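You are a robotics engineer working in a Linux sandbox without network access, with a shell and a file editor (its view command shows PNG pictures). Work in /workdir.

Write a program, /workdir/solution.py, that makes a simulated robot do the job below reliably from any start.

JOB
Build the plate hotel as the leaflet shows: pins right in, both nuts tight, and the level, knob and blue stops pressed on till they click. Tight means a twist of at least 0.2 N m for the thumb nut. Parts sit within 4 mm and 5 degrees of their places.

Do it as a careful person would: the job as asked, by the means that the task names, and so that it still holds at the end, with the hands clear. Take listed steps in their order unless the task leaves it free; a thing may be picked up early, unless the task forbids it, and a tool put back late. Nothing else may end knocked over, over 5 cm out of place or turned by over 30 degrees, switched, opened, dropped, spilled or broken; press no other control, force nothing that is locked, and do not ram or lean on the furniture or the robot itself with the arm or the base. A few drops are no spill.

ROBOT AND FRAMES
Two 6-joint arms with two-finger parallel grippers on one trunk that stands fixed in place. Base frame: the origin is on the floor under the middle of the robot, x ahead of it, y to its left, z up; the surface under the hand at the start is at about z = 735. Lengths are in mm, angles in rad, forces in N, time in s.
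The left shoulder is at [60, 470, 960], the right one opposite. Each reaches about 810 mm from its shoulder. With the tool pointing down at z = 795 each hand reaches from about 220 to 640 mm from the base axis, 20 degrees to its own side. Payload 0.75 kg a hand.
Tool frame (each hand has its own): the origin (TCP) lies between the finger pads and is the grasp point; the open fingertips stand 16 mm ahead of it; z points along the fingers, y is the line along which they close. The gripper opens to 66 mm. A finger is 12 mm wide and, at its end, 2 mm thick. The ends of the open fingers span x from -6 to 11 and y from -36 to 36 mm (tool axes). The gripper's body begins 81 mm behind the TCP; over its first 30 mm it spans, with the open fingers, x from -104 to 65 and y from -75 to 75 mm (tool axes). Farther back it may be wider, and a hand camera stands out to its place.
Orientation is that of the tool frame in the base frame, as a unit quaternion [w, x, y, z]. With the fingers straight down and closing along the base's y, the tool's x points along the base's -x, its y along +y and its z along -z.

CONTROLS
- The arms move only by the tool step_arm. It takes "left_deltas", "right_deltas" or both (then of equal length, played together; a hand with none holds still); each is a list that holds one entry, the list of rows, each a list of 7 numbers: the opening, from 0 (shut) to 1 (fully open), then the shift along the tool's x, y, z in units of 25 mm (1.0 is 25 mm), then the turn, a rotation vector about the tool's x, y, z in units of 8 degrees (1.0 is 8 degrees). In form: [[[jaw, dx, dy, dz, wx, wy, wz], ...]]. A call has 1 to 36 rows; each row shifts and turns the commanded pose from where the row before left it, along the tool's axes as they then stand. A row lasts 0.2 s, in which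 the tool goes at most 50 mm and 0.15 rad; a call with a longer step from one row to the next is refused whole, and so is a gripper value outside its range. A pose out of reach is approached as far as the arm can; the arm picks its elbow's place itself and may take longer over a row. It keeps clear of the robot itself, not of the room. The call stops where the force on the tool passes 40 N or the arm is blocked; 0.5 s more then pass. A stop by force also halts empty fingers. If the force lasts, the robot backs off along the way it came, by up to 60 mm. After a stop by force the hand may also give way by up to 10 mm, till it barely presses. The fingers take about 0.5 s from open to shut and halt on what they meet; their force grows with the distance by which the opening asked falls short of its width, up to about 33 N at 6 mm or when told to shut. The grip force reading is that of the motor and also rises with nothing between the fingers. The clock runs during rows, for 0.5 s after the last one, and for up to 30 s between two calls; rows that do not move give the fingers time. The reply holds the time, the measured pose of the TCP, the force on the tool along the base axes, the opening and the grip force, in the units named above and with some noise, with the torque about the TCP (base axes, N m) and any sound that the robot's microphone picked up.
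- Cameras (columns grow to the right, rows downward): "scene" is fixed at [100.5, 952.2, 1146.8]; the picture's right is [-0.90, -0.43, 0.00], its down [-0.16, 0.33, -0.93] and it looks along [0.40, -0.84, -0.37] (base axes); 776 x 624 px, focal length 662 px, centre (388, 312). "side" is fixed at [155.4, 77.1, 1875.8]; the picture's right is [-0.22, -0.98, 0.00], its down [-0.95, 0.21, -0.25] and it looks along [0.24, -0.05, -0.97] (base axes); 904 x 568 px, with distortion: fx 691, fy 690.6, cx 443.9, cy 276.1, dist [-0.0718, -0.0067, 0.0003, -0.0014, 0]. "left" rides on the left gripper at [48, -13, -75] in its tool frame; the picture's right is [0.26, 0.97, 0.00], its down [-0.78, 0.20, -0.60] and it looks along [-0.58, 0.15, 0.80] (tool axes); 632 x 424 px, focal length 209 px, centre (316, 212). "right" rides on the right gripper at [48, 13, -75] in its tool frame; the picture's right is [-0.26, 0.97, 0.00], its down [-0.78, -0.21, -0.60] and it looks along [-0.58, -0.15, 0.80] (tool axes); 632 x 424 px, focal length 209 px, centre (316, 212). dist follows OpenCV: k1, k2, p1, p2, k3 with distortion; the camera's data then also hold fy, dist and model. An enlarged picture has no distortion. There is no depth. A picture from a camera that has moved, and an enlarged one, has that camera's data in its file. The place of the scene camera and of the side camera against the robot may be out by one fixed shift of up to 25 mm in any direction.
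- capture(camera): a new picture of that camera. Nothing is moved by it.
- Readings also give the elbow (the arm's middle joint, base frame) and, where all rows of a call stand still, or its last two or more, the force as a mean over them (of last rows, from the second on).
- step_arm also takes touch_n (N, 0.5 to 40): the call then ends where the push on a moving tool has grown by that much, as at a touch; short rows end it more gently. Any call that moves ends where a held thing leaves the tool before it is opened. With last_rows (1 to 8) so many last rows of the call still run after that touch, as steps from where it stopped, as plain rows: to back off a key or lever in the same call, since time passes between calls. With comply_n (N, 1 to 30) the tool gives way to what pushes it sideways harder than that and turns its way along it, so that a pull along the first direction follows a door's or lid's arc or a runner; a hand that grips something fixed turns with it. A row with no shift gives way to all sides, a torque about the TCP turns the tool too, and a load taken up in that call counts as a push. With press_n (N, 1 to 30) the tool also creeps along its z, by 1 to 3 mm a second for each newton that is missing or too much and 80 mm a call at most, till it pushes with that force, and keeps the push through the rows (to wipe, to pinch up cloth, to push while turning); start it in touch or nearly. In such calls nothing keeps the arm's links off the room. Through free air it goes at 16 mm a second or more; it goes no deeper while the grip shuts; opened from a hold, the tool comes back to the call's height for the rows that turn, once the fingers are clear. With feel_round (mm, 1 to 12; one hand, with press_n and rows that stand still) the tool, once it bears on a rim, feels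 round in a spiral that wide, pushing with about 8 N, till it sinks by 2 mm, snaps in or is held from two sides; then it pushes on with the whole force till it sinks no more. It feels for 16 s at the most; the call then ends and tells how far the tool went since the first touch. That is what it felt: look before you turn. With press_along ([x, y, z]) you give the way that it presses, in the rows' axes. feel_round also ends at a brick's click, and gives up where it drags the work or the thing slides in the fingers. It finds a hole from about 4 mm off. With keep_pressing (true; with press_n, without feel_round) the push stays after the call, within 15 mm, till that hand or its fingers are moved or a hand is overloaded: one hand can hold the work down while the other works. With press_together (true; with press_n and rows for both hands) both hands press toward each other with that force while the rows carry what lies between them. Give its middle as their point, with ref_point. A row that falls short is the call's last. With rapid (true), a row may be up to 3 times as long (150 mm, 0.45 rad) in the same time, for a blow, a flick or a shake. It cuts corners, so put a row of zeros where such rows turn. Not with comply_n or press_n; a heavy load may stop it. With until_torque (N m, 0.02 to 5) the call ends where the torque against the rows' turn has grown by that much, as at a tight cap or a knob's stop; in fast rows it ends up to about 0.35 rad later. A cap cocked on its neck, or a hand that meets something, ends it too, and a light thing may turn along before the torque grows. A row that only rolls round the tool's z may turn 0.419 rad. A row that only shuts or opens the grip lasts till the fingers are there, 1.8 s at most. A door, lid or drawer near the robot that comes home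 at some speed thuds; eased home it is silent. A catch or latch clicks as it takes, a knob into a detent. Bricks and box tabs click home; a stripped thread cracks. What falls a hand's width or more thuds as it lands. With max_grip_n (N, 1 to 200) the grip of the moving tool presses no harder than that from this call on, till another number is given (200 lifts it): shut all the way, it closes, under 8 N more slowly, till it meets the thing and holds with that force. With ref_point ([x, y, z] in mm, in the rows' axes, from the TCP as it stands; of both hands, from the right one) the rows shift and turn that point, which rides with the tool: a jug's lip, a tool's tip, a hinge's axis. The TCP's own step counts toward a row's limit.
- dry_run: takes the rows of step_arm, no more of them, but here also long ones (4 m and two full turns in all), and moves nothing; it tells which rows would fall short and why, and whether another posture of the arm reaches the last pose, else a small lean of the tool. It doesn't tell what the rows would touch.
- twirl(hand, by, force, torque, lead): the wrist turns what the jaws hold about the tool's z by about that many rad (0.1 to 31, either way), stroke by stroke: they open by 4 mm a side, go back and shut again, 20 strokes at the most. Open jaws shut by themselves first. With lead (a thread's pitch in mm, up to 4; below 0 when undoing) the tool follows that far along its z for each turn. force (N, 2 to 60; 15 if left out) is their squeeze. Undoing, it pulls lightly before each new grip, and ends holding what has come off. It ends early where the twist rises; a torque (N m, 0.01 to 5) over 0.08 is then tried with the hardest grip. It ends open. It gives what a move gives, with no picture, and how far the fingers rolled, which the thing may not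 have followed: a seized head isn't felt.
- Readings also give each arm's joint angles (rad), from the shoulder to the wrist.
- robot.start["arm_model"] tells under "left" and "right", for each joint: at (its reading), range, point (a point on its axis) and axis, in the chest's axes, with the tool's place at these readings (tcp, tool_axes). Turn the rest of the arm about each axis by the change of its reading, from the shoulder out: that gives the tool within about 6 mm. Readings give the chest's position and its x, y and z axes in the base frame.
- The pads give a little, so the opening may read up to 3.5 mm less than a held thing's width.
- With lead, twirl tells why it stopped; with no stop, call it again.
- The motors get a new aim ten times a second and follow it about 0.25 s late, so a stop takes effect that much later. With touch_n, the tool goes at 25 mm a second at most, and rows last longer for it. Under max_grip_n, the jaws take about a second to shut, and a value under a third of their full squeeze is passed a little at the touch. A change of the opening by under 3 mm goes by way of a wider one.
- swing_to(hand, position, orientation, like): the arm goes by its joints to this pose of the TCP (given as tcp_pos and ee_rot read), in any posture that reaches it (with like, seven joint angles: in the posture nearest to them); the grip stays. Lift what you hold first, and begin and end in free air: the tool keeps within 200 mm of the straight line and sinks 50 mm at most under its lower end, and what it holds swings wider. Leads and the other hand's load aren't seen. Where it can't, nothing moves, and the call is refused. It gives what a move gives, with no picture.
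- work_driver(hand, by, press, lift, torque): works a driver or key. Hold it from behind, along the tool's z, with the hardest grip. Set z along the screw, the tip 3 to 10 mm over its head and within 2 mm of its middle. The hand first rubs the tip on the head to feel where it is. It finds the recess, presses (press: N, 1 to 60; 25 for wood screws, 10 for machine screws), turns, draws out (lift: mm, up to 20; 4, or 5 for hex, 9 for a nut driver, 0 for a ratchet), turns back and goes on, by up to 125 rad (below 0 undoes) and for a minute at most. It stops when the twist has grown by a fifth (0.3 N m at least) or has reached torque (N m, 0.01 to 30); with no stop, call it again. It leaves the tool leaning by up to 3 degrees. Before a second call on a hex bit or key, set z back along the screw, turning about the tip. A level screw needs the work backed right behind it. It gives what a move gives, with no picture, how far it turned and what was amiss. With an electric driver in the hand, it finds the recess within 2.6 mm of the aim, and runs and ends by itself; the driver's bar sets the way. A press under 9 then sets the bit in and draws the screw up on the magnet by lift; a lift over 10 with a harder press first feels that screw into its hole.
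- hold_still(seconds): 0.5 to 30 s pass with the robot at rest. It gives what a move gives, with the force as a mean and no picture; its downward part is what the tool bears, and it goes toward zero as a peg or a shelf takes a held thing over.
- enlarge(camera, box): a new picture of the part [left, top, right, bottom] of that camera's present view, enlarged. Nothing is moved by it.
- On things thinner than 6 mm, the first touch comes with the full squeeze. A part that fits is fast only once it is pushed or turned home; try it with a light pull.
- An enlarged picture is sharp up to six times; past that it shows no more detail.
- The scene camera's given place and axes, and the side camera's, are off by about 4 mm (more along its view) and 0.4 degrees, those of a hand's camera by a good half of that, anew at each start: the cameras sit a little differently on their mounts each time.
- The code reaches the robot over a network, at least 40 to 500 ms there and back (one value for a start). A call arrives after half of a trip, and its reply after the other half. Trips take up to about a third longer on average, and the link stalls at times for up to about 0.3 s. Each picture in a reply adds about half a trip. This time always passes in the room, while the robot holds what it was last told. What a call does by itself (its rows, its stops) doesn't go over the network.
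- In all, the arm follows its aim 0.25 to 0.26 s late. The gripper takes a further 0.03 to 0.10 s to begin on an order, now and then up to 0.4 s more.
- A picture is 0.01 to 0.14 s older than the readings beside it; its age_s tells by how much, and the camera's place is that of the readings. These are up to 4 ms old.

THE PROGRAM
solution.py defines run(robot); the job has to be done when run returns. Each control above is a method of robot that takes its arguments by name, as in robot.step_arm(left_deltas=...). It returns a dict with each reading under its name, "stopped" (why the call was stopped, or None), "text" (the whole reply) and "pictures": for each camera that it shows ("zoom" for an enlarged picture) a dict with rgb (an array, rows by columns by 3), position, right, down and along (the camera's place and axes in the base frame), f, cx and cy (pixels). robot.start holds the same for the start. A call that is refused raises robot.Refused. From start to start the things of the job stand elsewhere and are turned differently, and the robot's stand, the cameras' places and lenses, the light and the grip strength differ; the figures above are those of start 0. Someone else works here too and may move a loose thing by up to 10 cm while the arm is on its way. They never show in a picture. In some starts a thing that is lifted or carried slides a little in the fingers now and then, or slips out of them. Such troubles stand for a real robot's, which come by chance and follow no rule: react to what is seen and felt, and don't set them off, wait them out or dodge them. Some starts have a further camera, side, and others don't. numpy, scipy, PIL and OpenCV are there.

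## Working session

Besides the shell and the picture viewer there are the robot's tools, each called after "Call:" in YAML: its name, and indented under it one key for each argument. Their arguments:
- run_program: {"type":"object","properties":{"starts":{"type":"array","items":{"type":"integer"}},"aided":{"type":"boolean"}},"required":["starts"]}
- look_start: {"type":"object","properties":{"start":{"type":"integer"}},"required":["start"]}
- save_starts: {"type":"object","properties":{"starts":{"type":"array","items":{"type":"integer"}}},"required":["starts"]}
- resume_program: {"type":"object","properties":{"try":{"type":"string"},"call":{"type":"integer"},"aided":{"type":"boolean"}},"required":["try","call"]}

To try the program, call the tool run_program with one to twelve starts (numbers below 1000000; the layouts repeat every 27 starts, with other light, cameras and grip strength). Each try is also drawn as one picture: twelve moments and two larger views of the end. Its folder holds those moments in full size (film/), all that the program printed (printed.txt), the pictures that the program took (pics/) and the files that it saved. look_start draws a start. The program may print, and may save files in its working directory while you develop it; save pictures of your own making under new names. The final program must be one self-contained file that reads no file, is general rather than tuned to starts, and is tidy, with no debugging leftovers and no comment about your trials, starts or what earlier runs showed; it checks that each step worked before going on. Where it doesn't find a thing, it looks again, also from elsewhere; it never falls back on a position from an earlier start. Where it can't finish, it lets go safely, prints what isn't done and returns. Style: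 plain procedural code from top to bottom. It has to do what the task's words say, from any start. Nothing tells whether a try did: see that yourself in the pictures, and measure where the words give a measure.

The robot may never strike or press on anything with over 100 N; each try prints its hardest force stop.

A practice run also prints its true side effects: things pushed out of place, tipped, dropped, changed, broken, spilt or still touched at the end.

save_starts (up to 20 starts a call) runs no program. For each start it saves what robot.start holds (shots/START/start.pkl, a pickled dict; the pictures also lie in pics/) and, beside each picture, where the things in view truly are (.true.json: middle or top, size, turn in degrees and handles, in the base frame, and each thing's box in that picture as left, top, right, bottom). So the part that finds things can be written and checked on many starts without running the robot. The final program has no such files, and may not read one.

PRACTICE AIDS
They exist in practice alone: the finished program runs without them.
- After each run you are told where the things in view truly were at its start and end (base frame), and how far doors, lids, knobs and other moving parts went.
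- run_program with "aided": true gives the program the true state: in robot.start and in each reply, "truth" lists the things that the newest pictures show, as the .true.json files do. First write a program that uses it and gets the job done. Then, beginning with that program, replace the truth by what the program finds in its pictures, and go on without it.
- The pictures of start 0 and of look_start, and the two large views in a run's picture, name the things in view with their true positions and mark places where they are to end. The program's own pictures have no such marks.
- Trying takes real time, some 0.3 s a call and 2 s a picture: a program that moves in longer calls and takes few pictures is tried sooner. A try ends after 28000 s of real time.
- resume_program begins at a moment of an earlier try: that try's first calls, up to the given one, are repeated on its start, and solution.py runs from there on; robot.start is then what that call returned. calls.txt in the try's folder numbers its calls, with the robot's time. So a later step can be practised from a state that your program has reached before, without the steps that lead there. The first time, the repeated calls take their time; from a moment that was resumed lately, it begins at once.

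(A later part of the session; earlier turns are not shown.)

```bash
cd /workdir; cat > /tmp/a.py <<'E'
import pickle,glob,json,numpy as np
from PIL import Image
ims=[]
for s in [20,21,22,23,24,25,26,28,55,27,30,31]:
    d=pickle.load(open(f'shots/{s}/start.pkl','rb'))
    P=d['pictures']
    print(s,{k:(round(v['f']),np.round(v['position']).tolist()) for k,v in P.items() if k in('scene','side')}, d['arm_model']['left']['point'][1],d['arm_model']['right']['point'][1],d['chest position'])
    T={}
    for f in glob.glob(f'shots/{s}/pics/*.true.json'):
        for t in json.load(open(f))['things']:
            T[(t['name'],tuple(t['centre']))]=t
    print('   ',[(k[0][-4:],*[int(x) for x in k[1][:2]],int(T[k]['yaw'])) for k in sorted(T)])
E
python3 /tmp/a.py; pip list 2>/dev/null; which gcc g++ cc
```

```text
20 {'scene': (702, [106.0, 881.0, 1189.0]), 'side': (624, [161.0, 250.0, 1842.0])} [60.0, 470.0, 0.0] [60.0, -470.0, 0.0] [0.2, 0.1, 959.8]
    [('rget', 647, -500, -9), ('foot', 525, -15, 92), (' pin', 283, -176, -84), (' pin', 349, 94, -106), ('nest', 322, -259, -89), ('nest', 341, 405, 140), ('nest', 343, -404, -108), ('nest', 346, 241, -87), ('stop', 591, 268, 166), ('stop', 663, 90, 130), ('ight', 482, 276, -2), ('ight', 487, -327, -180), ('post', 511, -529, -48), (' nut', 568, 206, -85), (' nut', 713, -163, -34), (' bar', 314, -66, -58)]
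21 {'scene': (781, [107.0, 927.0, 1128.0]), 'side': (711, [130.0, 129.0, 1868.0])} [60.0, 470.0, 0.0] [60.0, -470.0, 0.0] [-0.1, -0.1, 959.8]
    [('rget', 590, -375, -2), ('foot', 405, 20, -90), (' pin', 212, 165, -85), (' pin', 246, -75, -87), ('nest', 281, -223, -84), ('nest', 296, 266, -96), ('nest', 301, 433, -96), ('nest', 306, -355, -86), ('stop', 540, 193, -147), ('stop', 594, 280, -81), ('ight', 435, 329, 0), ('ight', 446, -274, 178), ('post', 438, -465, -75), (' nut', 563, 85, 106), (' nut', 652, -118, -145), (' bar', 242, 38, 71)]
22 {'scene': (857, [129.0, 1169.0, 1448.0]), 'side': (632, [190.0, 256.0, 1847.0])} [60.0, 470.0, 0.0] [60.0, -470.0, 0.0] [0.1, -0.1, 959.9]
    [('rget', 634, -354, -28), ('foot', 455, -30, -90), (' pin', 283, 110, -97), (' pin', 301, -133, -88), ('nest', 325, -433, -100), ('nest', 327, -268, -94), ('nest', 330, 219, -87), ('nest', 344, 414, -64), ('stop', 594, 214, -152), ('stop', 621, 343, -33), ('ight', 482, -326, 175), ('ight', 504, 260, 1), ('post', 473, -543, -98), (' nut', 576, -267, 23), (' nut', 627, 69, 171), (' bar', 276, -22, 66)]
23 {'scene': (684, [339.0, 897.0, 1213.0]), 'side': (680, [324.0, -26.0, 1894.0])} [60.0, 470.0, 0.0] [60.0, -470.0, 0.0] [-0.2, 0.2, 959.9]
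    [('rget', 529, -472, 7), ('foot', 455, -30, -90), (' pin', 295, 109, -95), (' pin', 304, -164, -74), ('nest', 313, 221, -89), ('nest', 342, -268, -84), ('nest', 379, -463, 38), ('nest', 393, 437, 85), ('stop', 560, 245, 7), ('stop', 629, 219, -150), ('ight', 490, 260, 7), ('ight', 531, -323, 179), ('post', 665, -456, 25), (' nut', 582, 185, -60), (' nut', 659, -173, 68), (' bar', 295, -46, -71)]
24 {'scene': (646, [140.0, 1009.0, 1151.0]), 'side': (653, [590.0, -19.0, 1943.0])} [60.0, 470.0, 0.0] [60.0, -470.0, 0.0] [-0.1, -0.1, 959.9]
    [('rget', 533, -357, 34), ('foot', 405, 20, -90), (' pin', 223, -161, -91), (' pin', 324, 227, -64), ('nest', 278, -277, 83), ('nest', 280, -471, 22), ('nest', 295, 496, -18), ('nest', 300, 319, -86), ('stop', 542, 268, -32), ('stop', 547, 354, 9), ('ight', 418, -299, -180), ('ight', 435, 329, 0), ('post', 477, -456, -58), (' nut', 546, 215, -85), (' nut', 617, -155, -123), (' bar', 228, 24, -68)]
25 {'scene': (815, [120.0, 922.0, 1061.0]), 'side': (602, [156.0, -146.0, 1848.0])} [60.0, 470.0, 0.0] [60.0, -470.0, 0.0] [0.1, -0.1, 960.1]
    [('rget', 569, -468, -5), ('foot', 455, -30, -90), (' pin', 276, -203, -90), (' pin', 297, 132, -113), ('nest', 319, 346, -82), ('nest', 324, 225, -90), ('nest', 344, -418, -90), ('nest', 692, -156, 159), ('stop', 629, 291, -56), ('stop', 638, 222, -72), ('ight', 478, 299, 6), ('ight', 485, -339, 180), ('post', 403, -268, 104), (' nut', 554, -258, 77), (' nut', 591, 172, 129), (' bar', 260, -5, 103)]
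26 {'scene': (778, [78.0, 903.0, 1256.0]), 'side': (739, [626.0, -43.0, 2226.0])} [60.0, 470.0, 0.0] [60.0, -470.0, 0.0] [-0.1, -0.0, 959.9]
    [('rget', 519, -337, -15), ('foot', 405, 20, -90), (' pin', 236, -138, -91), (' pin', 258, 156, -85), ('nest', 289, 268, -94), ('nest', 294, -223, -89), ('nest', 296, 433, 158), ('nest', 314, -417, 151), ('stop', 517, 322, -92), ('stop', 555, 186, -5), ('ight', 432, 352, -5), ('ight', 443, -284, 179), ('post', 649, -222, -104), (' nut', 545, 262, 75), (' nut', 578, -96, -138), (' bar', 240, 29, -80)]
28 {'scene': (734, [102.0, 995.0, 1082.0]), 'side': (739, [229.0, -32.0, 2292.0])} [60.0, 470.0, 0.0] [60.0, -470.0, 0.0] [-0.1, 0.1, 959.8]
    [('rget', 590, -393, 13), ('foot', 405, 20, -90), (' pin', 226, 148, -106), (' pin', 229, -118, -76), ('nest', 280, -272, -75), ('nest', 287, 248, -90), ('nest', 313, -473, 134), ('nest', 313, 506, 3), ('stop', 505, 379, -52), ('stop', 586, 336, -46), ('ight', 442, 319, -5), ('ight', 449, -278, -179), ('post', 581, 73, 78), (' nut', 572, -139, 177), (' nut', 584, 134, 9), (' bar', 202, 11, -83)]
55 {'scene': (794, [696.0, -944.0, 1136.0]), 'side': (708, [-120.0, 1041.0, 1700.0])} [60.0, 470.0, 0.0] [60.0, -470.0, 0.0] [0.1, -0.1, 959.9]
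    [('rget', 590, -393, 13), ('foot', 405, 20, -90), (' pin', 226, 148, -106), (' pin', 229, -118, -76), ('nest', 280, -272, -75), ('nest', 287, 248, -90), ('nest', 313, -473, 134), ('nest', 313, 506, 3), ('stop', 505, 379, -52), ('stop', 586, 336, -46), ('ight', 442, 319, -5), ('ight', 449, -278, -179), ('post', 581, 73, 78), (' nut', 572, -139, 177), (' nut', 584, 134, 9), (' bar', 202, 11, -83)]
27 {'scene': (764, [335.0, 1005.0, 1114.0]), 'side': (670, [198.0, 94.0, 1885.0])} [60.0, 470.0, 0.0] [60.0, -470.0, 0.0] [-0.2, -0.0, 960.1]
    [('rget', 675, -259, -3), ('foot', 496, 23, 0), (' pin', 255, -59, -90), (' pin', 395, 165, -81), ('nest', 319, -156, -83), ('nest', 342, 467, -63), ('nest', 350, 304, 76), ('nest', 365, -389, -15), ('stop', 621, 338, -179), ('stop', 645, 428, -71), ('ight', 485, 379, 0), ('ight', 488, -219, -177), ('post', 609, -380, -157), (' nut', 588, -141, 70), (' nut', 627, 176, 24), (' bar', 266, 68, -113)]
30 {'scene': (614, [403.0, 1005.0, 1120.0]), 'side': (661, [142.0, -26.0, 1925.0])} [60.0, 470.0, 0.0] [60.0, -470.0, 0.0] [-0.0, -0.1, 960.0]
    [('rget', 568, -467, -13), ('foot', 455, -30, -90), (' pin', 270, -159, -100), (' pin', 278, 101, -68), ('nest', 324, -268, -100), ('nest', 334, 262, -82), ('nest', 344, -476, -36), ('nest', 365, 478, 88), ('stop', 565, 267, -21), ('stop', 574, 201, -4), ('ight', 478, -333, 178), ('ight', 485, 281, 6), ('post', 743, -216, -5), (' nut', 590, -247, 53), (' nut', 621, 176, -64), (' bar', 272, -45, -109)]
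31 {'scene': (806, [300.0, 1011.0, 1135.0]), 'side': (688, [154.0, 38.0, 1920.0])} [60.0, 470.0, 0.0] [60.0, -470.0, 0.0] [-0.1, 0.1, 960.0]
    [('rget', 669, -485, -30), ('foot', 455, -30, -90), (' pin', 292, -170, -80), (' pin', 305, 153, -110), ('nest', 324, 245, -97), ('nest', 325, 445, -62), ('nest', 338, -276, -99), ('nest', 343, -453, 77), ('stop', 550, 256, -95), ('stop', 560, 206, 173), ('ight', 481, 298, -10), ('ight', 485, -339, 180), ('post', 649, -155, 139), (' nut', 605, 167, -45), (' nut', 680, -249, 10), (' bar', 270, -44, -71)]which: no gcc in (/usr/local/sbin:/usr/local/bin:/usr/sbin:/usr/bin:/sbin:/bin)
which: no g++ in (/usr/local/sbin:/usr/local/bin:/usr/sbin:/usr/bin:/sbin:/bin)
which: no cc in (/usr/local/sbin:/usr/local/bin:/usr/sbin:/usr/bin:/sbin:/bin)
```

```bash
cd /workdir; cat > solution.py <<'E'
import numpy as np, pickle, time, os
from scipy.spatial.transform import Rotation as Ro
def R_of(q): return Ro.from_quat([q[1],q[2],q[3],q[0]]).as_matrix()
def run(robot):
    print(os.getcwd(), os.listdir('.'), os.cpu_count())
    s=robot.start
    def show(r,t0,h='left'):
        print(round(time.time()-t0,2), r['clock'], r[h+'_tcp_pos'], r[h+'_ee_rot'], r[h+'_force'], r[h+'_joint angles'], r['stopped'], list(r['pictures']))
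    for rows in ([[1,0,0,0,0,0,0]]*2,[[1,0,0,0,0,0,0]]*2,[[1,0,0,0,0,0,0]]*2,[[1,0,1,0,0,0,0]]*4,[[1,0,0,0,0,0,0]]*2,[[1,0,0,1,0,0,0]]*4,[[1,0,0,0,0,0,0]]*2,[[1,0,0,.04,0,0,0]],[[1,0,0,.04,0,0,0]],[[1,0,0,.04,0,0,0]],[[1,0,0,-.04,0,0,0]],[[1,0,0,-.04,0,0,0]],[[1,0,0,-.04,0,0,0]],[[1,0,0,-.04,0,0,0]],[[1,0,0,-.04,0,0,0]],[[1,0,0,-.04,0,0,0]],[[1,0,0,-.04,0,0,0]],[[1,0,0,-.04,0,0,0]],[[1,0,0,-.04,0,0,0]],[[1,0,0,-.04,0,0,0]],[[1,0,0,-.04,0,0,0]]):
        t0=time.time(); r=robot.step_arm(left_deltas=[rows]); print(rows[0],len(rows)); show(r,t0)
    print(r['text'])
    print(r.keys())
    t0=time.time(); r=robot.hold_still(seconds=1); show(r,t0)
    t0=time.time(); r=robot.capture(camera='left'); print(time.time()-t0,r.keys(),r['text'])
    t0=time.time(); r=robot.enlarge(camera='left',box=[200,100,400,234]); print(time.time()-t0,r.keys(),r['text'])
    t0=time.time(); r=robot.dry_run(left_deltas=[[[1,-20,0,0,0,0,0]]]); print(time.time()-t0,r)
    t0=time.time(); r=robot.swing_to(hand='left',position=[300,400,950],orientation=[0,0,1,0]); show(r,t0); print(r['text'])
    t0=time.time(); r=robot.step_arm(left_deltas=[[[1,0,0,0,0,0,0]]]); show(r,t0)
    t0=time.time(); r=robot.step_arm(left_deltas=[[[1,0,0,.2,0,0,0]]*36]); show(r,t0)
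E
```

```text
(no output)
```

Call:
run_program:
  starts: [3]

```text
start 3: the program ran to its end; ended at 30 s after 28 calls; force stops 0; side effects: ph nest2 is still touched; picture: runs/004_start3/film.png
truly, at the start (base frame, mm): hotel foot middle [455.0, -30.0, 762.0], turned -90.0 degrees; slotted upright middle [485.0, 281.0, 747.0], turned 6.0 degrees; locking pin middle [278.0, 101.0, 743.0], turned -68.0 degrees; plate nest middle [334.0, 262.0, 755.0], turned -82.0 degrees; plate nest middle [365.0, 478.0, 755.0], turned 88.0 degrees; slotted upright middle [478.0, -333.0, 747.0], turned 178.0 degrees; locking pin middle [270.0, -159.0, 743.0], turned -100.0 degrees; plate nest middle [324.0, -268.0, 755.0], turned -100.0 degrees; plate nest middle [344.0, -476.0, 755.0], turned -36.0 degrees; tie bar middle [272.0, -45.0, 746.0], turned -109.0 degrees; target post middle [743.0, -216.0, 764.0], turned -5.0 degrees; camera target middle [568.0, -467.0, 771.0], turned -13.0 degrees; thumb nut middle [621.0, 176.0, 744.0], turned -64.0 degrees; plate stop middle [574.0, 201.0, 744.0], turned -4.0 degrees; plate stop middle [565.0, 267.0, 744.0], turned -21.0 degrees; thumb nut middle [590.0, -247.0, 744.0], turned 53.0 degrees
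truly, at the end (base frame, mm): hotel foot middle [455.0, -30.0, 762.0], turned -90.0 degrees; slotted upright middle [485.0, 281.0, 747.0], turned 6.0 degrees; locking pin middle [278.0, 101.0, 743.0], turned -68.0 degrees; plate nest middle [334.0, 262.0, 755.0], turned -82.0 degrees; plate nest middle [366.0, 479.0, 755.0], turned 87.0 degrees; slotted upright middle [478.0, -333.0, 747.0], turned 178.0 degrees; locking pin middle [270.0, -159.0, 743.0], turned -100.0 degrees; plate nest middle [324.0, -268.0, 755.0], turned -100.0 degrees; plate nest middle [344.0, -476.0, 755.0], turned -36.0 degrees; tie bar middle [272.0, -45.0, 746.0], turned -109.0 degrees; target post middle [743.0, -216.0, 764.0], turned -5.0 degrees; camera target middle [568.0, -467.0, 771.0], turned -13.0 degrees; thumb nut middle [621.0, 176.0, 744.0], turned -64.0 degrees; plate stop middle [574.0, 201.0, 744.0], turned -4.0 degrees; plate stop middle [565.0, 267.0, 744.0], turned -21.0 degrees; thumb nut middle [590.0, -247.0, 744.0], turned 53.0 degrees
orce: 0.1
right_joint angles: [0.71, 0.127, 0.0, 1.429, 0.0, 1.593, 0.709]
right_elbow: [134.6, -406.5, 1250.5]
left joints allow a turn about the tool's z of: [3.665, -2.269]
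chest position: [-0.1, 0.1, 960.1]
chest axes: [[1.0, 0.0, 0.0], [0.0, 1.0, 0.0], [0.0, 0.0, 1.0]]
dict_keys(['stopped', 'text', 'clock', 'left_tcp_pos', 'left_ee_rot', 'left_force', 'left_moment', 'left_grip_width', 'left_finger_force', 'left_joint angles', 'left_elbow', 'right_tcp_pos', 'right_ee_rot', 'right_force', 'right_moment', 'right_grip_width', 'right_finger_force', 'right_joint angles', 'right_elbow', "left joints allow a turn about the tool's z of", 'chest position', 'chest axes', 'pictures'])
0.81 20.0 [322.5, 239.2, 912.3] [-0.01, 0.001, 1.0, 0.01] [0.1, -1.0, -2.7] [0.723, 0.103, 0.0, 1.955, -0.002, 1.112, 0.719] None []
1.2427077293395996 dict_keys(['stopped', 'text', 'taken', 'pictures']) taken
0.8889899253845215 dict_keys(['stopped', 'text', '3.16 times; it has an f, cx and cy of its own', 'pictures']) 3.16 times; it has an f, cx and cy of its own
0.3665463924407959 {'stopped': None, 'text': 'left hand would fall short: row 1 (row 1: the arm is stretched; short by 231.0 mm and 0.0 rad; no clear posture reaches the last pose from here)', 'left hand would fall short': 'row 1 (row 1: the arm is stretched; short by 231.0 mm and 0.0 rad; no clear posture reaches the last pose from here)', 'pictures': {}}
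0.78 21.6 [300.9, 399.1, 946.2] [-0.004, 0.0, 1.0, 0.001] [2.3, -1.2, -0.8] [0.286, -0.271, 0.0, 2.248, 0.0, 1.173, 0.284] None []
clock: 21.6
left_tcp_pos: [300.9, 399.1, 946.2]
left_ee_rot: [-0.004, 0.0, 1.0, 0.001]
left_force: [2.3, -1.2, -0.8]
left_moment: [-0.07, -0.14, 0.03]
left_grip_width: 66.1
left_finger_force: 0.1
left_joint angles: [0.286, -0.271, 0.0, 2.248, 0.0, 1.173, 0.284]
left_elbow: [35.8, 475.8, 1265.7]
right_tcp_pos: [359.7, -211.9, 1054.1]
right_ee_rot: [-0.003, -0.001, 1.0, -0.002]
right_force: [0.1, 0.7, -0.3]
right_moment: [-0.02, -0.04, 0.01]
right_grip_width: 65.7
right_finger_force: 0.1
right_joint angles: [0.71, 0.127, 0.0, 1.429, 0.002, 1.593, 0.709]
right_elbow: [134.6, -406.5, 1250.5]
chest position: [-0.1, 0.1, 960.1]
chest axes: [[1.0, 0.0, 0.0], [0.0, 1.0, 0.0], [0.0, 0.0, 1.0]]
1.09 22.4 [299.8, 399.5, 946.4] [-0.004, 0.001, 1.0, 0.002] [3.6, -1.4, -0.3] [0.286, -0.272, 0.0, 2.25, 0.0, 1.175, 0.284] None []
4.2 30.1 [299.7, 399.6, 769.7] [-0.001, 0.001, 1.0, 0.0] [0.3, -0.8, 3.2] [0.284, 0.213, 0.0, 2.485, 0.002, 0.445, 0.283] None []
```

```bash
cd /workdir; cat runs/002*/printed.txt; cat runs/002*/calls.txt | tail -5; ls runs/002*/pics | wc -l
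```

```text
0cat: 'runs/002*/printed.txt': No such file or directory
cat: 'runs/002*/calls.txt': No such file or directory
ls: cannot access 'runs/002*/pics': No such file or directory
```

```bash
cd /workdir; ls runs; head -50 runs/004*/printed.txt | cut -c1-250; cat runs/004*/calls.txt | tail -5; ls runs/004*/pics | wc -l
```

```text
001_start0
004_start3
/workdir/runs/004_start3 ['.link', 'solution.py', 'printed.txt', 'pics'] 2
[1, 0, 0, 0, 0, 0, 0] 2
0.7 1.1 [325.7, 137.7, 1008.5] [-0.004, 0.002, 1.0, 0.006] [0.7, -0.5, 0.7] [0.897, 0.243, 0.0, 1.424, 0.0, 1.491, 0.894] None []
[1, 0, 0, 0, 0, 0, 0] 2
0.6 2.0 [325.6, 137.7, 1008.4] [-0.004, 0.002, 1.0, 0.006] [1.4, 0.0, 0.3] [0.897, 0.243, 0.0, 1.424, 0.0, 1.491, 0.894] None []
[1, 0, 0, 0, 0, 0, 0] 2
0.6 3.0 [325.6, 137.8, 1008.4] [-0.004, 0.002, 1.0, 0.006] [-0.1, -1.2, 0.8] [0.897, 0.243, 0.0, 1.424, 0.0, 1.491, 0.894] None []
[1, 0, 1, 0, 0, 0, 0] 4
0.81 4.4 [326.1, 235.1, 1006.9] [-0.008, 0.0, 1.0, 0.008] [2.4, -2.8, 1.2] [0.724, 0.016, 0.0, 1.731, 0.0, 1.419, 0.723] None []
[1, 0, 0, 0, 0, 0, 0] 2
0.6 5.4 [325.8, 235.5, 1006.7] [-0.009, 0.001, 1.0, 0.008] [4.6, -3.1, 0.5] [0.724, 0.014, 0.0, 1.733, 0.0, 1.419, 0.721] None []
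[1, 0, 0, 1, 0, 0, 0] 4
1.43 6.7 [324.9, 236.7, 915.4] [-0.001, 0.002, 1.0, 0.002] [0.6, 0.0, 1.9] [0.723, 0.094, 0.0, 1.955, 0.0, 1.098, 0.719] None []
[1, 0, 0, 0, 0, 0, 0] 2
0.61 7.7 [324.6, 236.6, 914.6] [-0.001, 0.002, 1.0, 0.002] [0.8, -0.4, 1.9] [0.723, 0.094, 0.0, 1.957, 0.0, 1.094, 0.719] None []
[1, 0, 0, 0.04, 0, 0, 0] 1
0.61 8.5 [325.0, 236.4, 913.0] [-0.001, 0.002, 1.0, 0.002] [0.8, -0.4, 1.3] [0.723, 0.098, 0.0, 1.958, 0.0, 1.091, 0.719] None []
[1, 0, 0, 0.04, 0, 0, 0] 1
0.53 9.2 [325.4, 236.1, 911.7] [-0.001, 0.002, 1.0, 0.002] [1.2, -0.8, 1.0] [0.723, 0.101, 0.0, 1.958, 0.0, 1.086, 0.719] None []
[1, 0, 0, 0.04, 0, 0, 0] 1
0.54 10.0 [325.6, 236.3, 911.1] [-0.001, 0.002, 1.0, 0.002] [0.0, -0.1, 1.0] [0.723, 0.103, 0.0, 1.958, -0.002, 1.086, 0.719] None []
[1, 0, 0, -0.04, 0, 0, 0] 1
0.52 10.8 [325.6, 236.3, 911.0] [-0.001, 0.002, 1.0, 0.002] [0.3, 0.3, 1.3] [0.723, 0.103, 0.0, 1.958, -0.002, 1.084, 0.719] None []
[1, 0, 0, -0.04, 0, 0, 0] 1
0.99 11.5 [325.5, 236.4, 910.8] [-0.002, 0.002, 1.0, 0.002] [-0.3, 0.2, 0.7] [0.723, 0.103, 0.0, 1.958, -0.002, 1.084, 0.719] None []
[1, 0, 0, -0.04, 0, 0, 0] 1
0.53 12.3 [325.1, 236.8, 910.8] [-0.003, 0.002, 1.0, 0.003] [-0.8, 0.6, 0.1] [0.723, 0.103, 0.0, 1.96, -0.002, 1.087, 0.719] None []
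[1, 0, 0, -0.04, 0, 0, 0] 1
0.52 13.1 [324.8, 237.0, 910.7] [-0.003, 0.002, 1.0, 0.004] [0.1, -0.1, -0.1] [0.723, 0.103, 0.0, 1.96, -0.002, 1.089, 0.719] None []
[1, 0, 0, -0.04, 0, 0, 0] 1
0.51 13.8 [324.3, 237.5, 910.7] [-0.005, 0.002, 1.0, 0.005] [-1.0, 0.2, -0.4] [0.723, 0.103, 0.0, 1.96, -0.002, 1.094, 0.719] None []
[1, 0, 0, -0.04, 0, 0, 0] 1
0.51 14.6 [323.7, 237.9, 910.8] [-0.006, 0.002, 1.0, 0.006] [1.3, -0.3, -1.4] [0.723, 0.103, 0.0, 1.96, -0.002, 1.096, 0.719] None []
[1, 0, 0, -0.04, 0, 0, 0] 1
0.52 15.4 [323.2, 238.3, 910.9] [-0.007, 0.001, 1.0, 0.007] [-0.5, 0.1, -1.9] [0.723, 0.103, 0.0, 1.958, -0.002, 1.1, 0.719] None []
[1, 0, 0, -0.04, 0, 0, 0] 1
0.51 16.1 [322.8, 238.8, 911.0] [-0.008, 0.001, 1.0, 0.008] [0.6, -0.8, -2.3] [0.723, 0.103, 0.0, 1.958, -0.002, 1.103, 0.719] None []
[1, 0, 0, -0.04, 0, 0, 0] 1
1.06 16.9 [322.8, 238.8, 911.1] [-0.008, 0.001, 1.0, 0.008] [1.1, -0.7, -1.6] [0.723, 0.103, 0.0, 1.958, -0.002, 1.103, 0.719] None []
[1, 0, 0, -0.04, 0, 0, 0] 1
0.56 17.7 [322.5, 239.1, 911.5] [-0.009, 0.001, 1.0, 0.009] [0.7, 0.3, -2.3] [0.723, 0.103, 0.0, 1.957, -0.002, 1.108, 0.719] None []
[1, 0, 0, -0.04, 0, 0, 0] 1
0.56 18.4 [322.3, 239.3, 911.9] [-0.011, 0.001, 1.0, 0.01] [-0.1, -0.8, -2.3] [0.723, 0.103, 0.0, 1.957, -0.002, 1.112, 0.719] None []
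clock: 18.4
left_tcp_pos: [322.3, 239.3, 911.9]
left_ee_rot: [-0.011, 0.001, 1.0, 0.01]
left_force: [-0.1, -0.8, -2.3]
left_moment: [-0.09, -0.1, -0.01]
left_grip_width: 66.1
left_finger_force: 0.1
24 20.2 s enlarge
25 20.3 s dry_run
26 21.6 s swing_to
27 22.4 s step_arm
28 30.1 s step_arm
12
```

```bash
cd /workdir; cat > solution.py <<'E'
import numpy as np, pickle, time, os
from PIL import Image
from scipy.spatial.transform import Rotation as Ro
def proj(p,X):
    d=np.array(X)-p['position']
    z=d@p['along']
    return np.array([p['cx']+p['f']*(d@p['right'])/z,p['cy']+p['f']*(d@p['down'])/z]),z
def run(robot):
    s=robot.start
    robot.swing_to(hand='left',position=[200,700,1100],orientation=[0,0,1,0])
    robot.swing_to(hand='right',position=[200,-700,1100],orientation=[0,0,1,0])
    out=[]
    for cam in ['side','scene']:
        r=robot.capture(camera=cam)
        p=r['pictures'][cam]
        out.append((cam,'full',None,p))
        print(len(r['truth']),[t['name'] for t in r['truth']])
        seen=set()
        for t in r['truth']:
            if t['name'] in ('plate stop','thumb nut','locking pin') and t['name'] in seen: continue
            seen.add(t['name'])
            u,z=proj(p,t['centre'])
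            h=max(max(t['size'])*p['f']/z*0.62,p['rgb'].shape[0]/12)
            box=[max(0,u[0]-h),max(0,u[1]-h),min(p['rgb'].shape[1],u[0]+h),min(p['rgb'].shape[0],u[1]+h)]
            try: q=robot.enlarge(camera=cam,box=[int(b) for b in box])['pictures']['zoom']
            except robot.Refused as e: print(e); continue
            out.append((cam,t['name'],t,q))
    pickle.dump(out,open('z.pkl','wb'))
E
```

```text
(no output)
```

Call:
run_program:
  starts: [3,2]
  aided: true

```text
start 3: the program ran to its end; ended at 10 s after 30 calls; force stops 0; side effects: none; picture: runs/005_start3/film.png
truly, at the start (base frame, mm): hotel foot middle [455.0, -30.0, 762.0], turned -90.0 degrees; slotted upright middle [485.0, 281.0, 747.0], turned 6.0 degrees; locking pin middle [278.0, 101.0, 743.0], turned -68.0 degrees; plate nest middle [334.0, 262.0, 755.0], turned -82.0 degrees; plate nest middle [365.0, 478.0, 755.0], turned 88.0 degrees; slotted upright middle [478.0, -333.0, 747.0], turned 178.0 degrees; locking pin middle [270.0, -159.0, 743.0], turned -100.0 degrees; plate nest middle [324.0, -268.0, 755.0], turned -100.0 degrees; plate nest middle [344.0, -476.0, 755.0], turned -36.0 degrees; tie bar middle [272.0, -45.0, 746.0], turned -109.0 degrees; target post middle [743.0, -216.0, 764.0], turned -5.0 degrees; camera target middle [568.0, -467.0, 771.0], turned -13.0 degrees; thumb nut middle [621.0, 176.0, 744.0], turned -64.0 degrees; plate stop middle [574.0, 201.0, 744.0], turned -4.0 degrees; plate stop middle [565.0, 267.0, 744.0], turned -21.0 degrees; thumb nut middle [590.0, -247.0, 744.0], turned 53.0 degrees
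truly, at the end (base frame, mm): hotel foot middle [455.0, -30.0, 762.0], turned -90.0 degrees; slotted upright middle [485.0, 281.0, 747.0], turned 6.0 degrees; locking pin middle [278.0, 101.0, 743.0], turned -68.0 degrees; plate nest middle [334.0, 262.0, 755.0], turned -82.0 degrees; plate nest middle [365.0, 478.0, 755.0], turned 88.0 degrees; slotted upright middle [478.0, -333.0, 747.0], turned 178.0 degrees; locking pin middle [270.0, -159.0, 743.0], turned -100.0 degrees; plate nest middle [324.0, -268.0, 755.0], turned -100.0 degrees; plate nest middle [344.0, -476.0, 755.0], turned -36.0 degrees; tie bar middle [272.0, -45.0, 746.0], turned -109.0 degrees; target post middle [743.0, -216.0, 764.0], turned -5.0 degrees; camera target middle [568.0, -467.0, 771.0], turned -13.0 degrees; thumb nut middle [621.0, 176.0, 744.0], turned -64.0 degrees; plate stop middle [574.0, 201.0, 744.0], turned -4.0 degrees; plate stop middle [565.0, 267.0, 744.0], turned -21.0 degrees; thumb nut middle [590.0, -247.0, 744.0], turned 53.0 degrees
16 ['hotel foot', 'slotted upright', 'locking pin', 'plate nest', 'plate nest', 'slotted upright', 'locking pin', 'plate nest', 'plate nest', 'tie bar', 'target post', 'camera target', 'thumb nut', 'plate stop', 'plate stop', 'thumb nut']
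16 ['hotel foot', 'slotted upright', 'locking pin', 'plate nest', 'plate nest', 'slotted upright', 'locking pin', 'plate nest', 'plate nest', 'tie bar', 'target post', 'camera target', 'thumb nut', 'plate stop', 'plate stop', 'thumb nut']

start 2: the program ran to its end; ended at 9 s after 30 calls; force stops 0; side effects: none; picture: runs/005_start2/film.png
truly, at the start (base frame, mm): hotel foot middle [405.0, -80.0, 762.0], turned -90.0 degrees; slotted upright middle [456.0, 214.0, 747.0], turned 8.0 degrees; locking pin middle [224.0, 45.0, 743.0], turned -104.0 degrees; plate nest middle [293.0, 202.0, 755.0], turned -72.0 degrees; plate nest middle [296.0, 378.0, 755.0], turned 104.0 degrees; slotted upright middle [428.0, -373.0, 747.0], turned 180.0 degrees; locking pin middle [248.0, -231.0, 743.0], turned -90.0 degrees; plate nest middle [282.0, -325.0, 755.0], turned -82.0 degrees; plate nest middle [286.0, -483.0, 755.0], turned -61.0 degrees; tie bar middle [222.0, -91.0, 746.0], turned -110.0 degrees; target post middle [489.0, -574.0, 764.0], turned -27.0 degrees; camera target middle [517.0, -513.0, 771.0], turned 12.0 degrees; thumb nut middle [600.0, -59.0, 744.0], turned -81.0 degrees; plate stop middle [600.0, 217.0, 744.0], turned -34.0 degrees; plate stop middle [532.0, 196.0, 744.0], turned -17.0 degrees; thumb nut middle [545.0, -297.0, 744.0], turned 114.0 degrees
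truly, at the end (base frame, mm): hotel foot middle [405.0, -80.0, 762.0], turned -90.0 degrees; slotted upright middle [456.0, 214.0, 747.0], turned 8.0 degrees; locking pin middle [224.0, 45.0, 743.0], turned -104.0 degrees; plate nest middle [293.0, 202.0, 755.0], turned -72.0 degrees; plate nest middle [296.0, 378.0, 755.0], turned 104.0 degrees; slotted upright middle [428.0, -373.0, 747.0], turned 180.0 degrees; locking pin middle [248.0, -231.0, 743.0], turned -90.0 degrees; plate nest middle [282.0, -325.0, 755.0], turned -82.0 degrees; plate nest middle [286.0, -483.0, 755.0], turned -61.0 degrees; tie bar middle [222.0, -91.0, 746.0], turned -110.0 degrees; target post middle [489.0, -574.0, 764.0], turned -27.0 degrees; camera target middle [517.0, -513.0, 771.0], turned 12.0 degrees; thumb nut middle [600.0, -59.0, 744.0], turned -81.0 degrees; plate stop middle [600.0, 217.0, 744.0], turned -34.0 degrees; plate stop middle [532.0, 196.0, 744.0], turned -17.0 degrees; thumb nut middle [545.0, -297.0, 744.0], turned 114.0 degrees
16 ['hotel foot', 'slotted upright', 'locking pin', 'plate nest', 'plate nest', 'slotted upright', 'locking pin', 'plate nest', 'plate nest', 'tie bar', 'target post', 'camera target', 'thumb nut', 'plate stop', 'plate stop', 'thumb nut']
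16 ['hotel foot', 'slotted upright', 'locking pin', 'plate nest', 'plate nest', 'slotted upright', 'locking pin', 'plate nest', 'plate nest', 'tie bar', 'target post', 'camera target', 'thumb nut', 'plate stop', 'plate stop', 'thumb nut']
```

```bash
cd /workdir; cat > /tmp/a.py <<'E'
import pickle,numpy as np
from PIL import Image
for s in (3,2):
    o=pickle.load(open(f'runs/005_start{s}/z.pkl','rb'))
    print([(i,c,n) for i,(c,n,t,p) in enumerate(o)])
def mont(items,name,cols=3):
    ims=[]
    for s,i in items:
        o=pickle.load(open(f'runs/005_start{s}/z.pkl','rb'))
        im=o[i][3]['rgb']; h,w=im.shape[:2]
        ims.append(Image.fromarray(im[:, (w-624)//2:(w+624)//2]))
    W=Image.new('RGB',(624*cols,624*((len(ims)+cols-1)//cols)))
    for k,im in enumerate(ims): W.paste(im,((k%cols)*624,(k//cols)*624))
    W.save(name)
mont([(3,4),(3,18),(3,19),(2,21),(2,22),(3,16)],'v/a.png')
E
python3 /tmp/a.py
```

```text
[(0, 'side', 'full'), (1, 'side', 'hotel foot'), (2, 'side', 'slotted upright'), (3, 'side', 'locking pin'), (4, 'side', 'plate nest'), (5, 'side', 'plate nest'), (6, 'side', 'slotted upright'), (7, 'side', 'plate nest'), (8, 'side', 'plate nest'), (9, 'side', 'tie bar'), (10, 'side', 'target post'), (11, 'side', 'camera target'), (12, 'side', 'thumb nut'), (13, 'side', 'plate stop'), (14, 'scene', 'full'), (15, 'scene', 'hotel foot'), (16, 'scene', 'slotted upright'), (17, 'scene', 'locking pin'), (18, 'scene', 'plate nest'), (19, 'scene', 'plate nest'), (20, 'scene', 'slotted upright'), (21, 'scene', 'plate nest'), (22, 'scene', 'plate nest'), (23, 'scene', 'tie bar'), (24, 'scene', 'target post'), (25, 'scene', 'camera target'), (26, 'scene', 'thumb nut'), (27, 'scene', 'plate stop')]
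[(0, 'side', 'full'), (1, 'side', 'hotel foot'), (2, 'side', 'slotted upright'), (3, 'side', 'locking pin'), (4, 'side', 'plate nest'), (5, 'side', 'plate nest'), (6, 'side', 'slotted upright'), (7, 'side', 'plate nest'), (8, 'side', 'plate nest'), (9, 'side', 'tie bar'), (10, 'side', 'target post'), (11, 'side', 'camera target'), (12, 'side', 'thumb nut'), (13, 'side', 'plate stop'), (14, 'scene', 'full'), (15, 'scene', 'hotel foot'), (16, 'scene', 'slotted upright'), (17, 'scene', 'locking pin'), (18, 'scene', 'plate nest'), (19, 'scene', 'plate nest'), (20, 'scene', 'slotted upright'), (21, 'scene', 'plate nest'), (22, 'scene', 'plate nest'), (23, 'scene', 'tie bar'), (24, 'scene', 'target post'), (25, 'scene', 'camera target'), (26, 'scene', 'thumb nut'), (27, 'scene', 'plate stop')]
```

View /workdir/v/a.png

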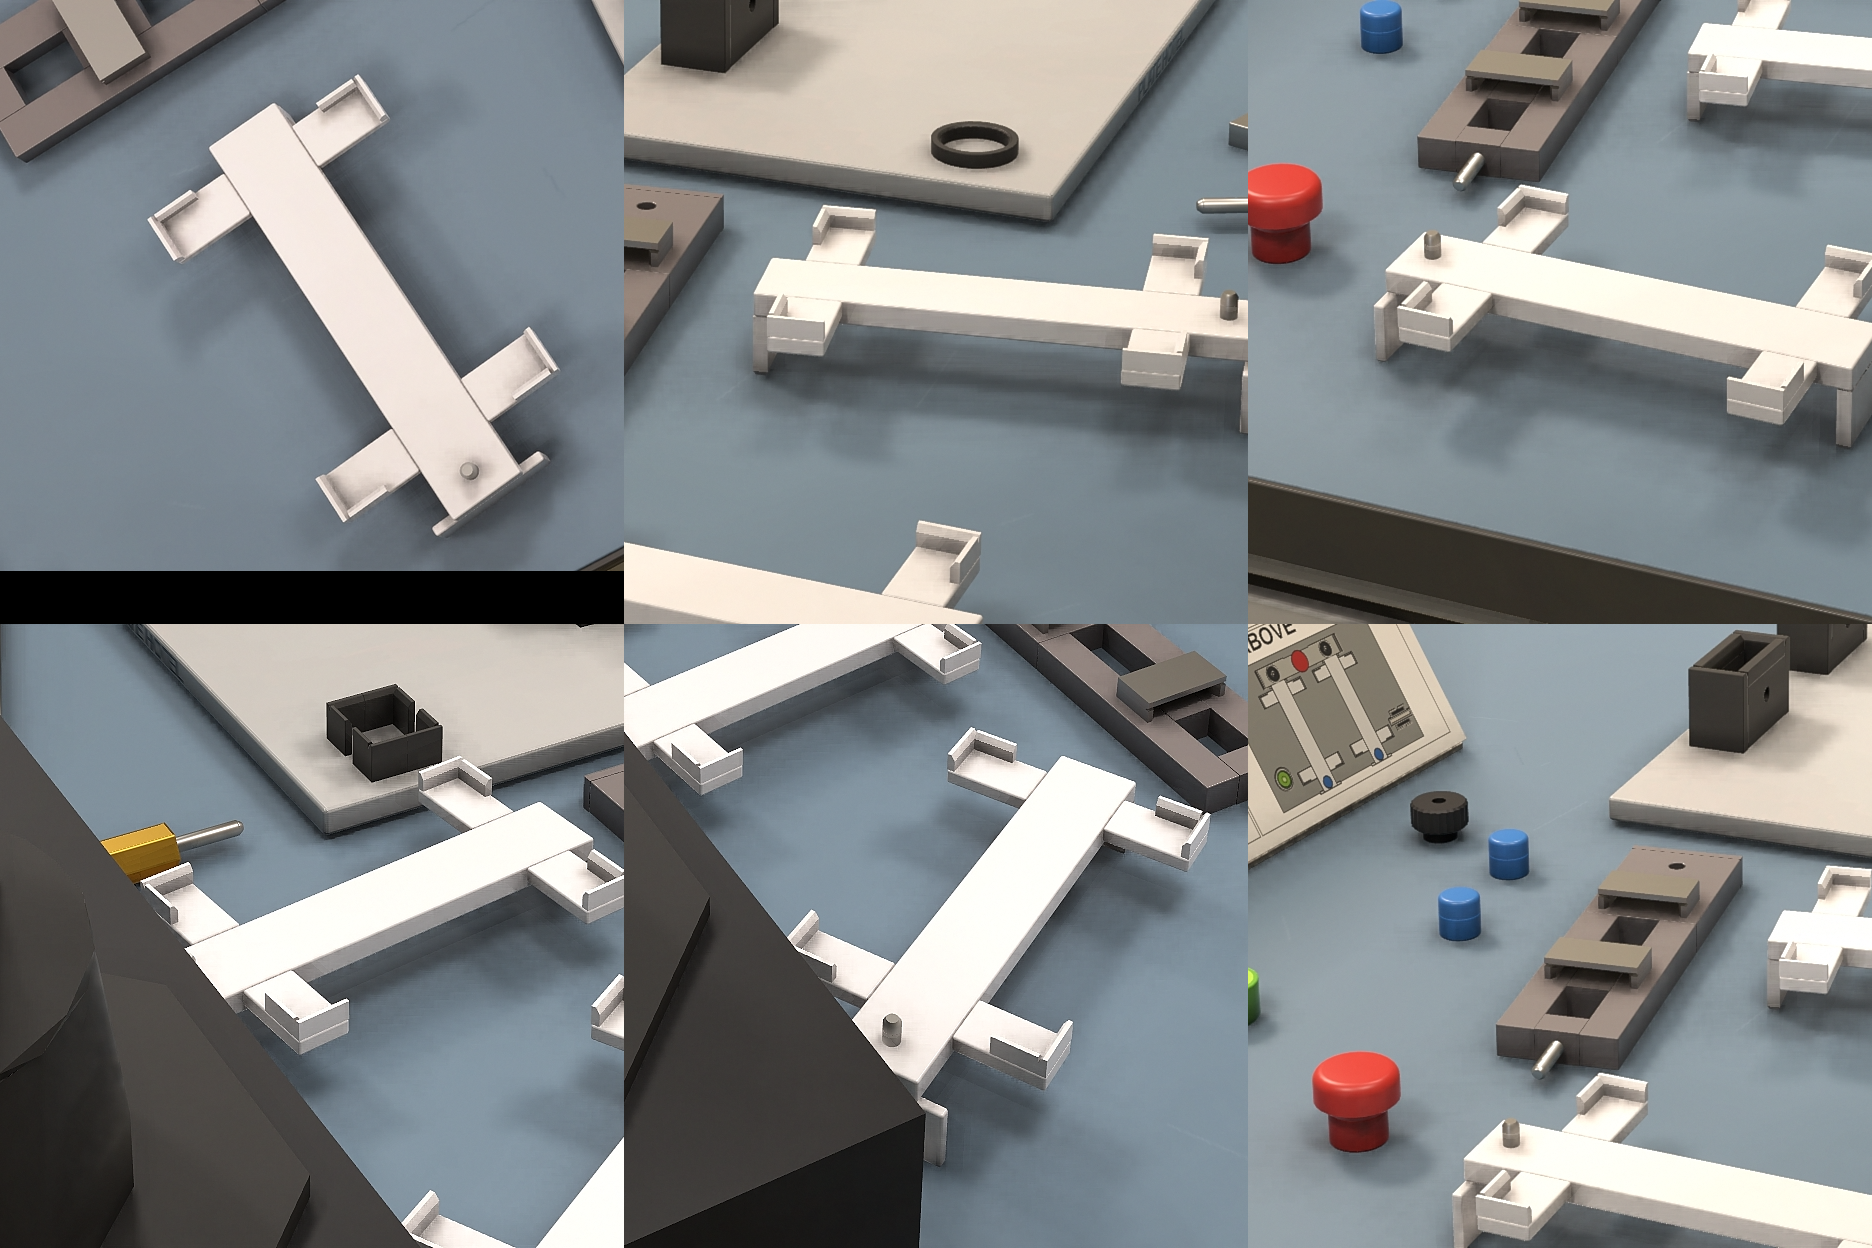

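```bash
cd /workdir; cat >> /tmp/a.py <<'E'
mont([(2,17),(2,23),(2,24),(2,25),(3,10),(3,11)],'v/a.png')
mont([(3,1),(2,1),(2,15),(3,2),(3,9),(2,20)],'v/b.png')
E
python3 /tmp/a.py >/dev/null
```

```text
(no output)
```

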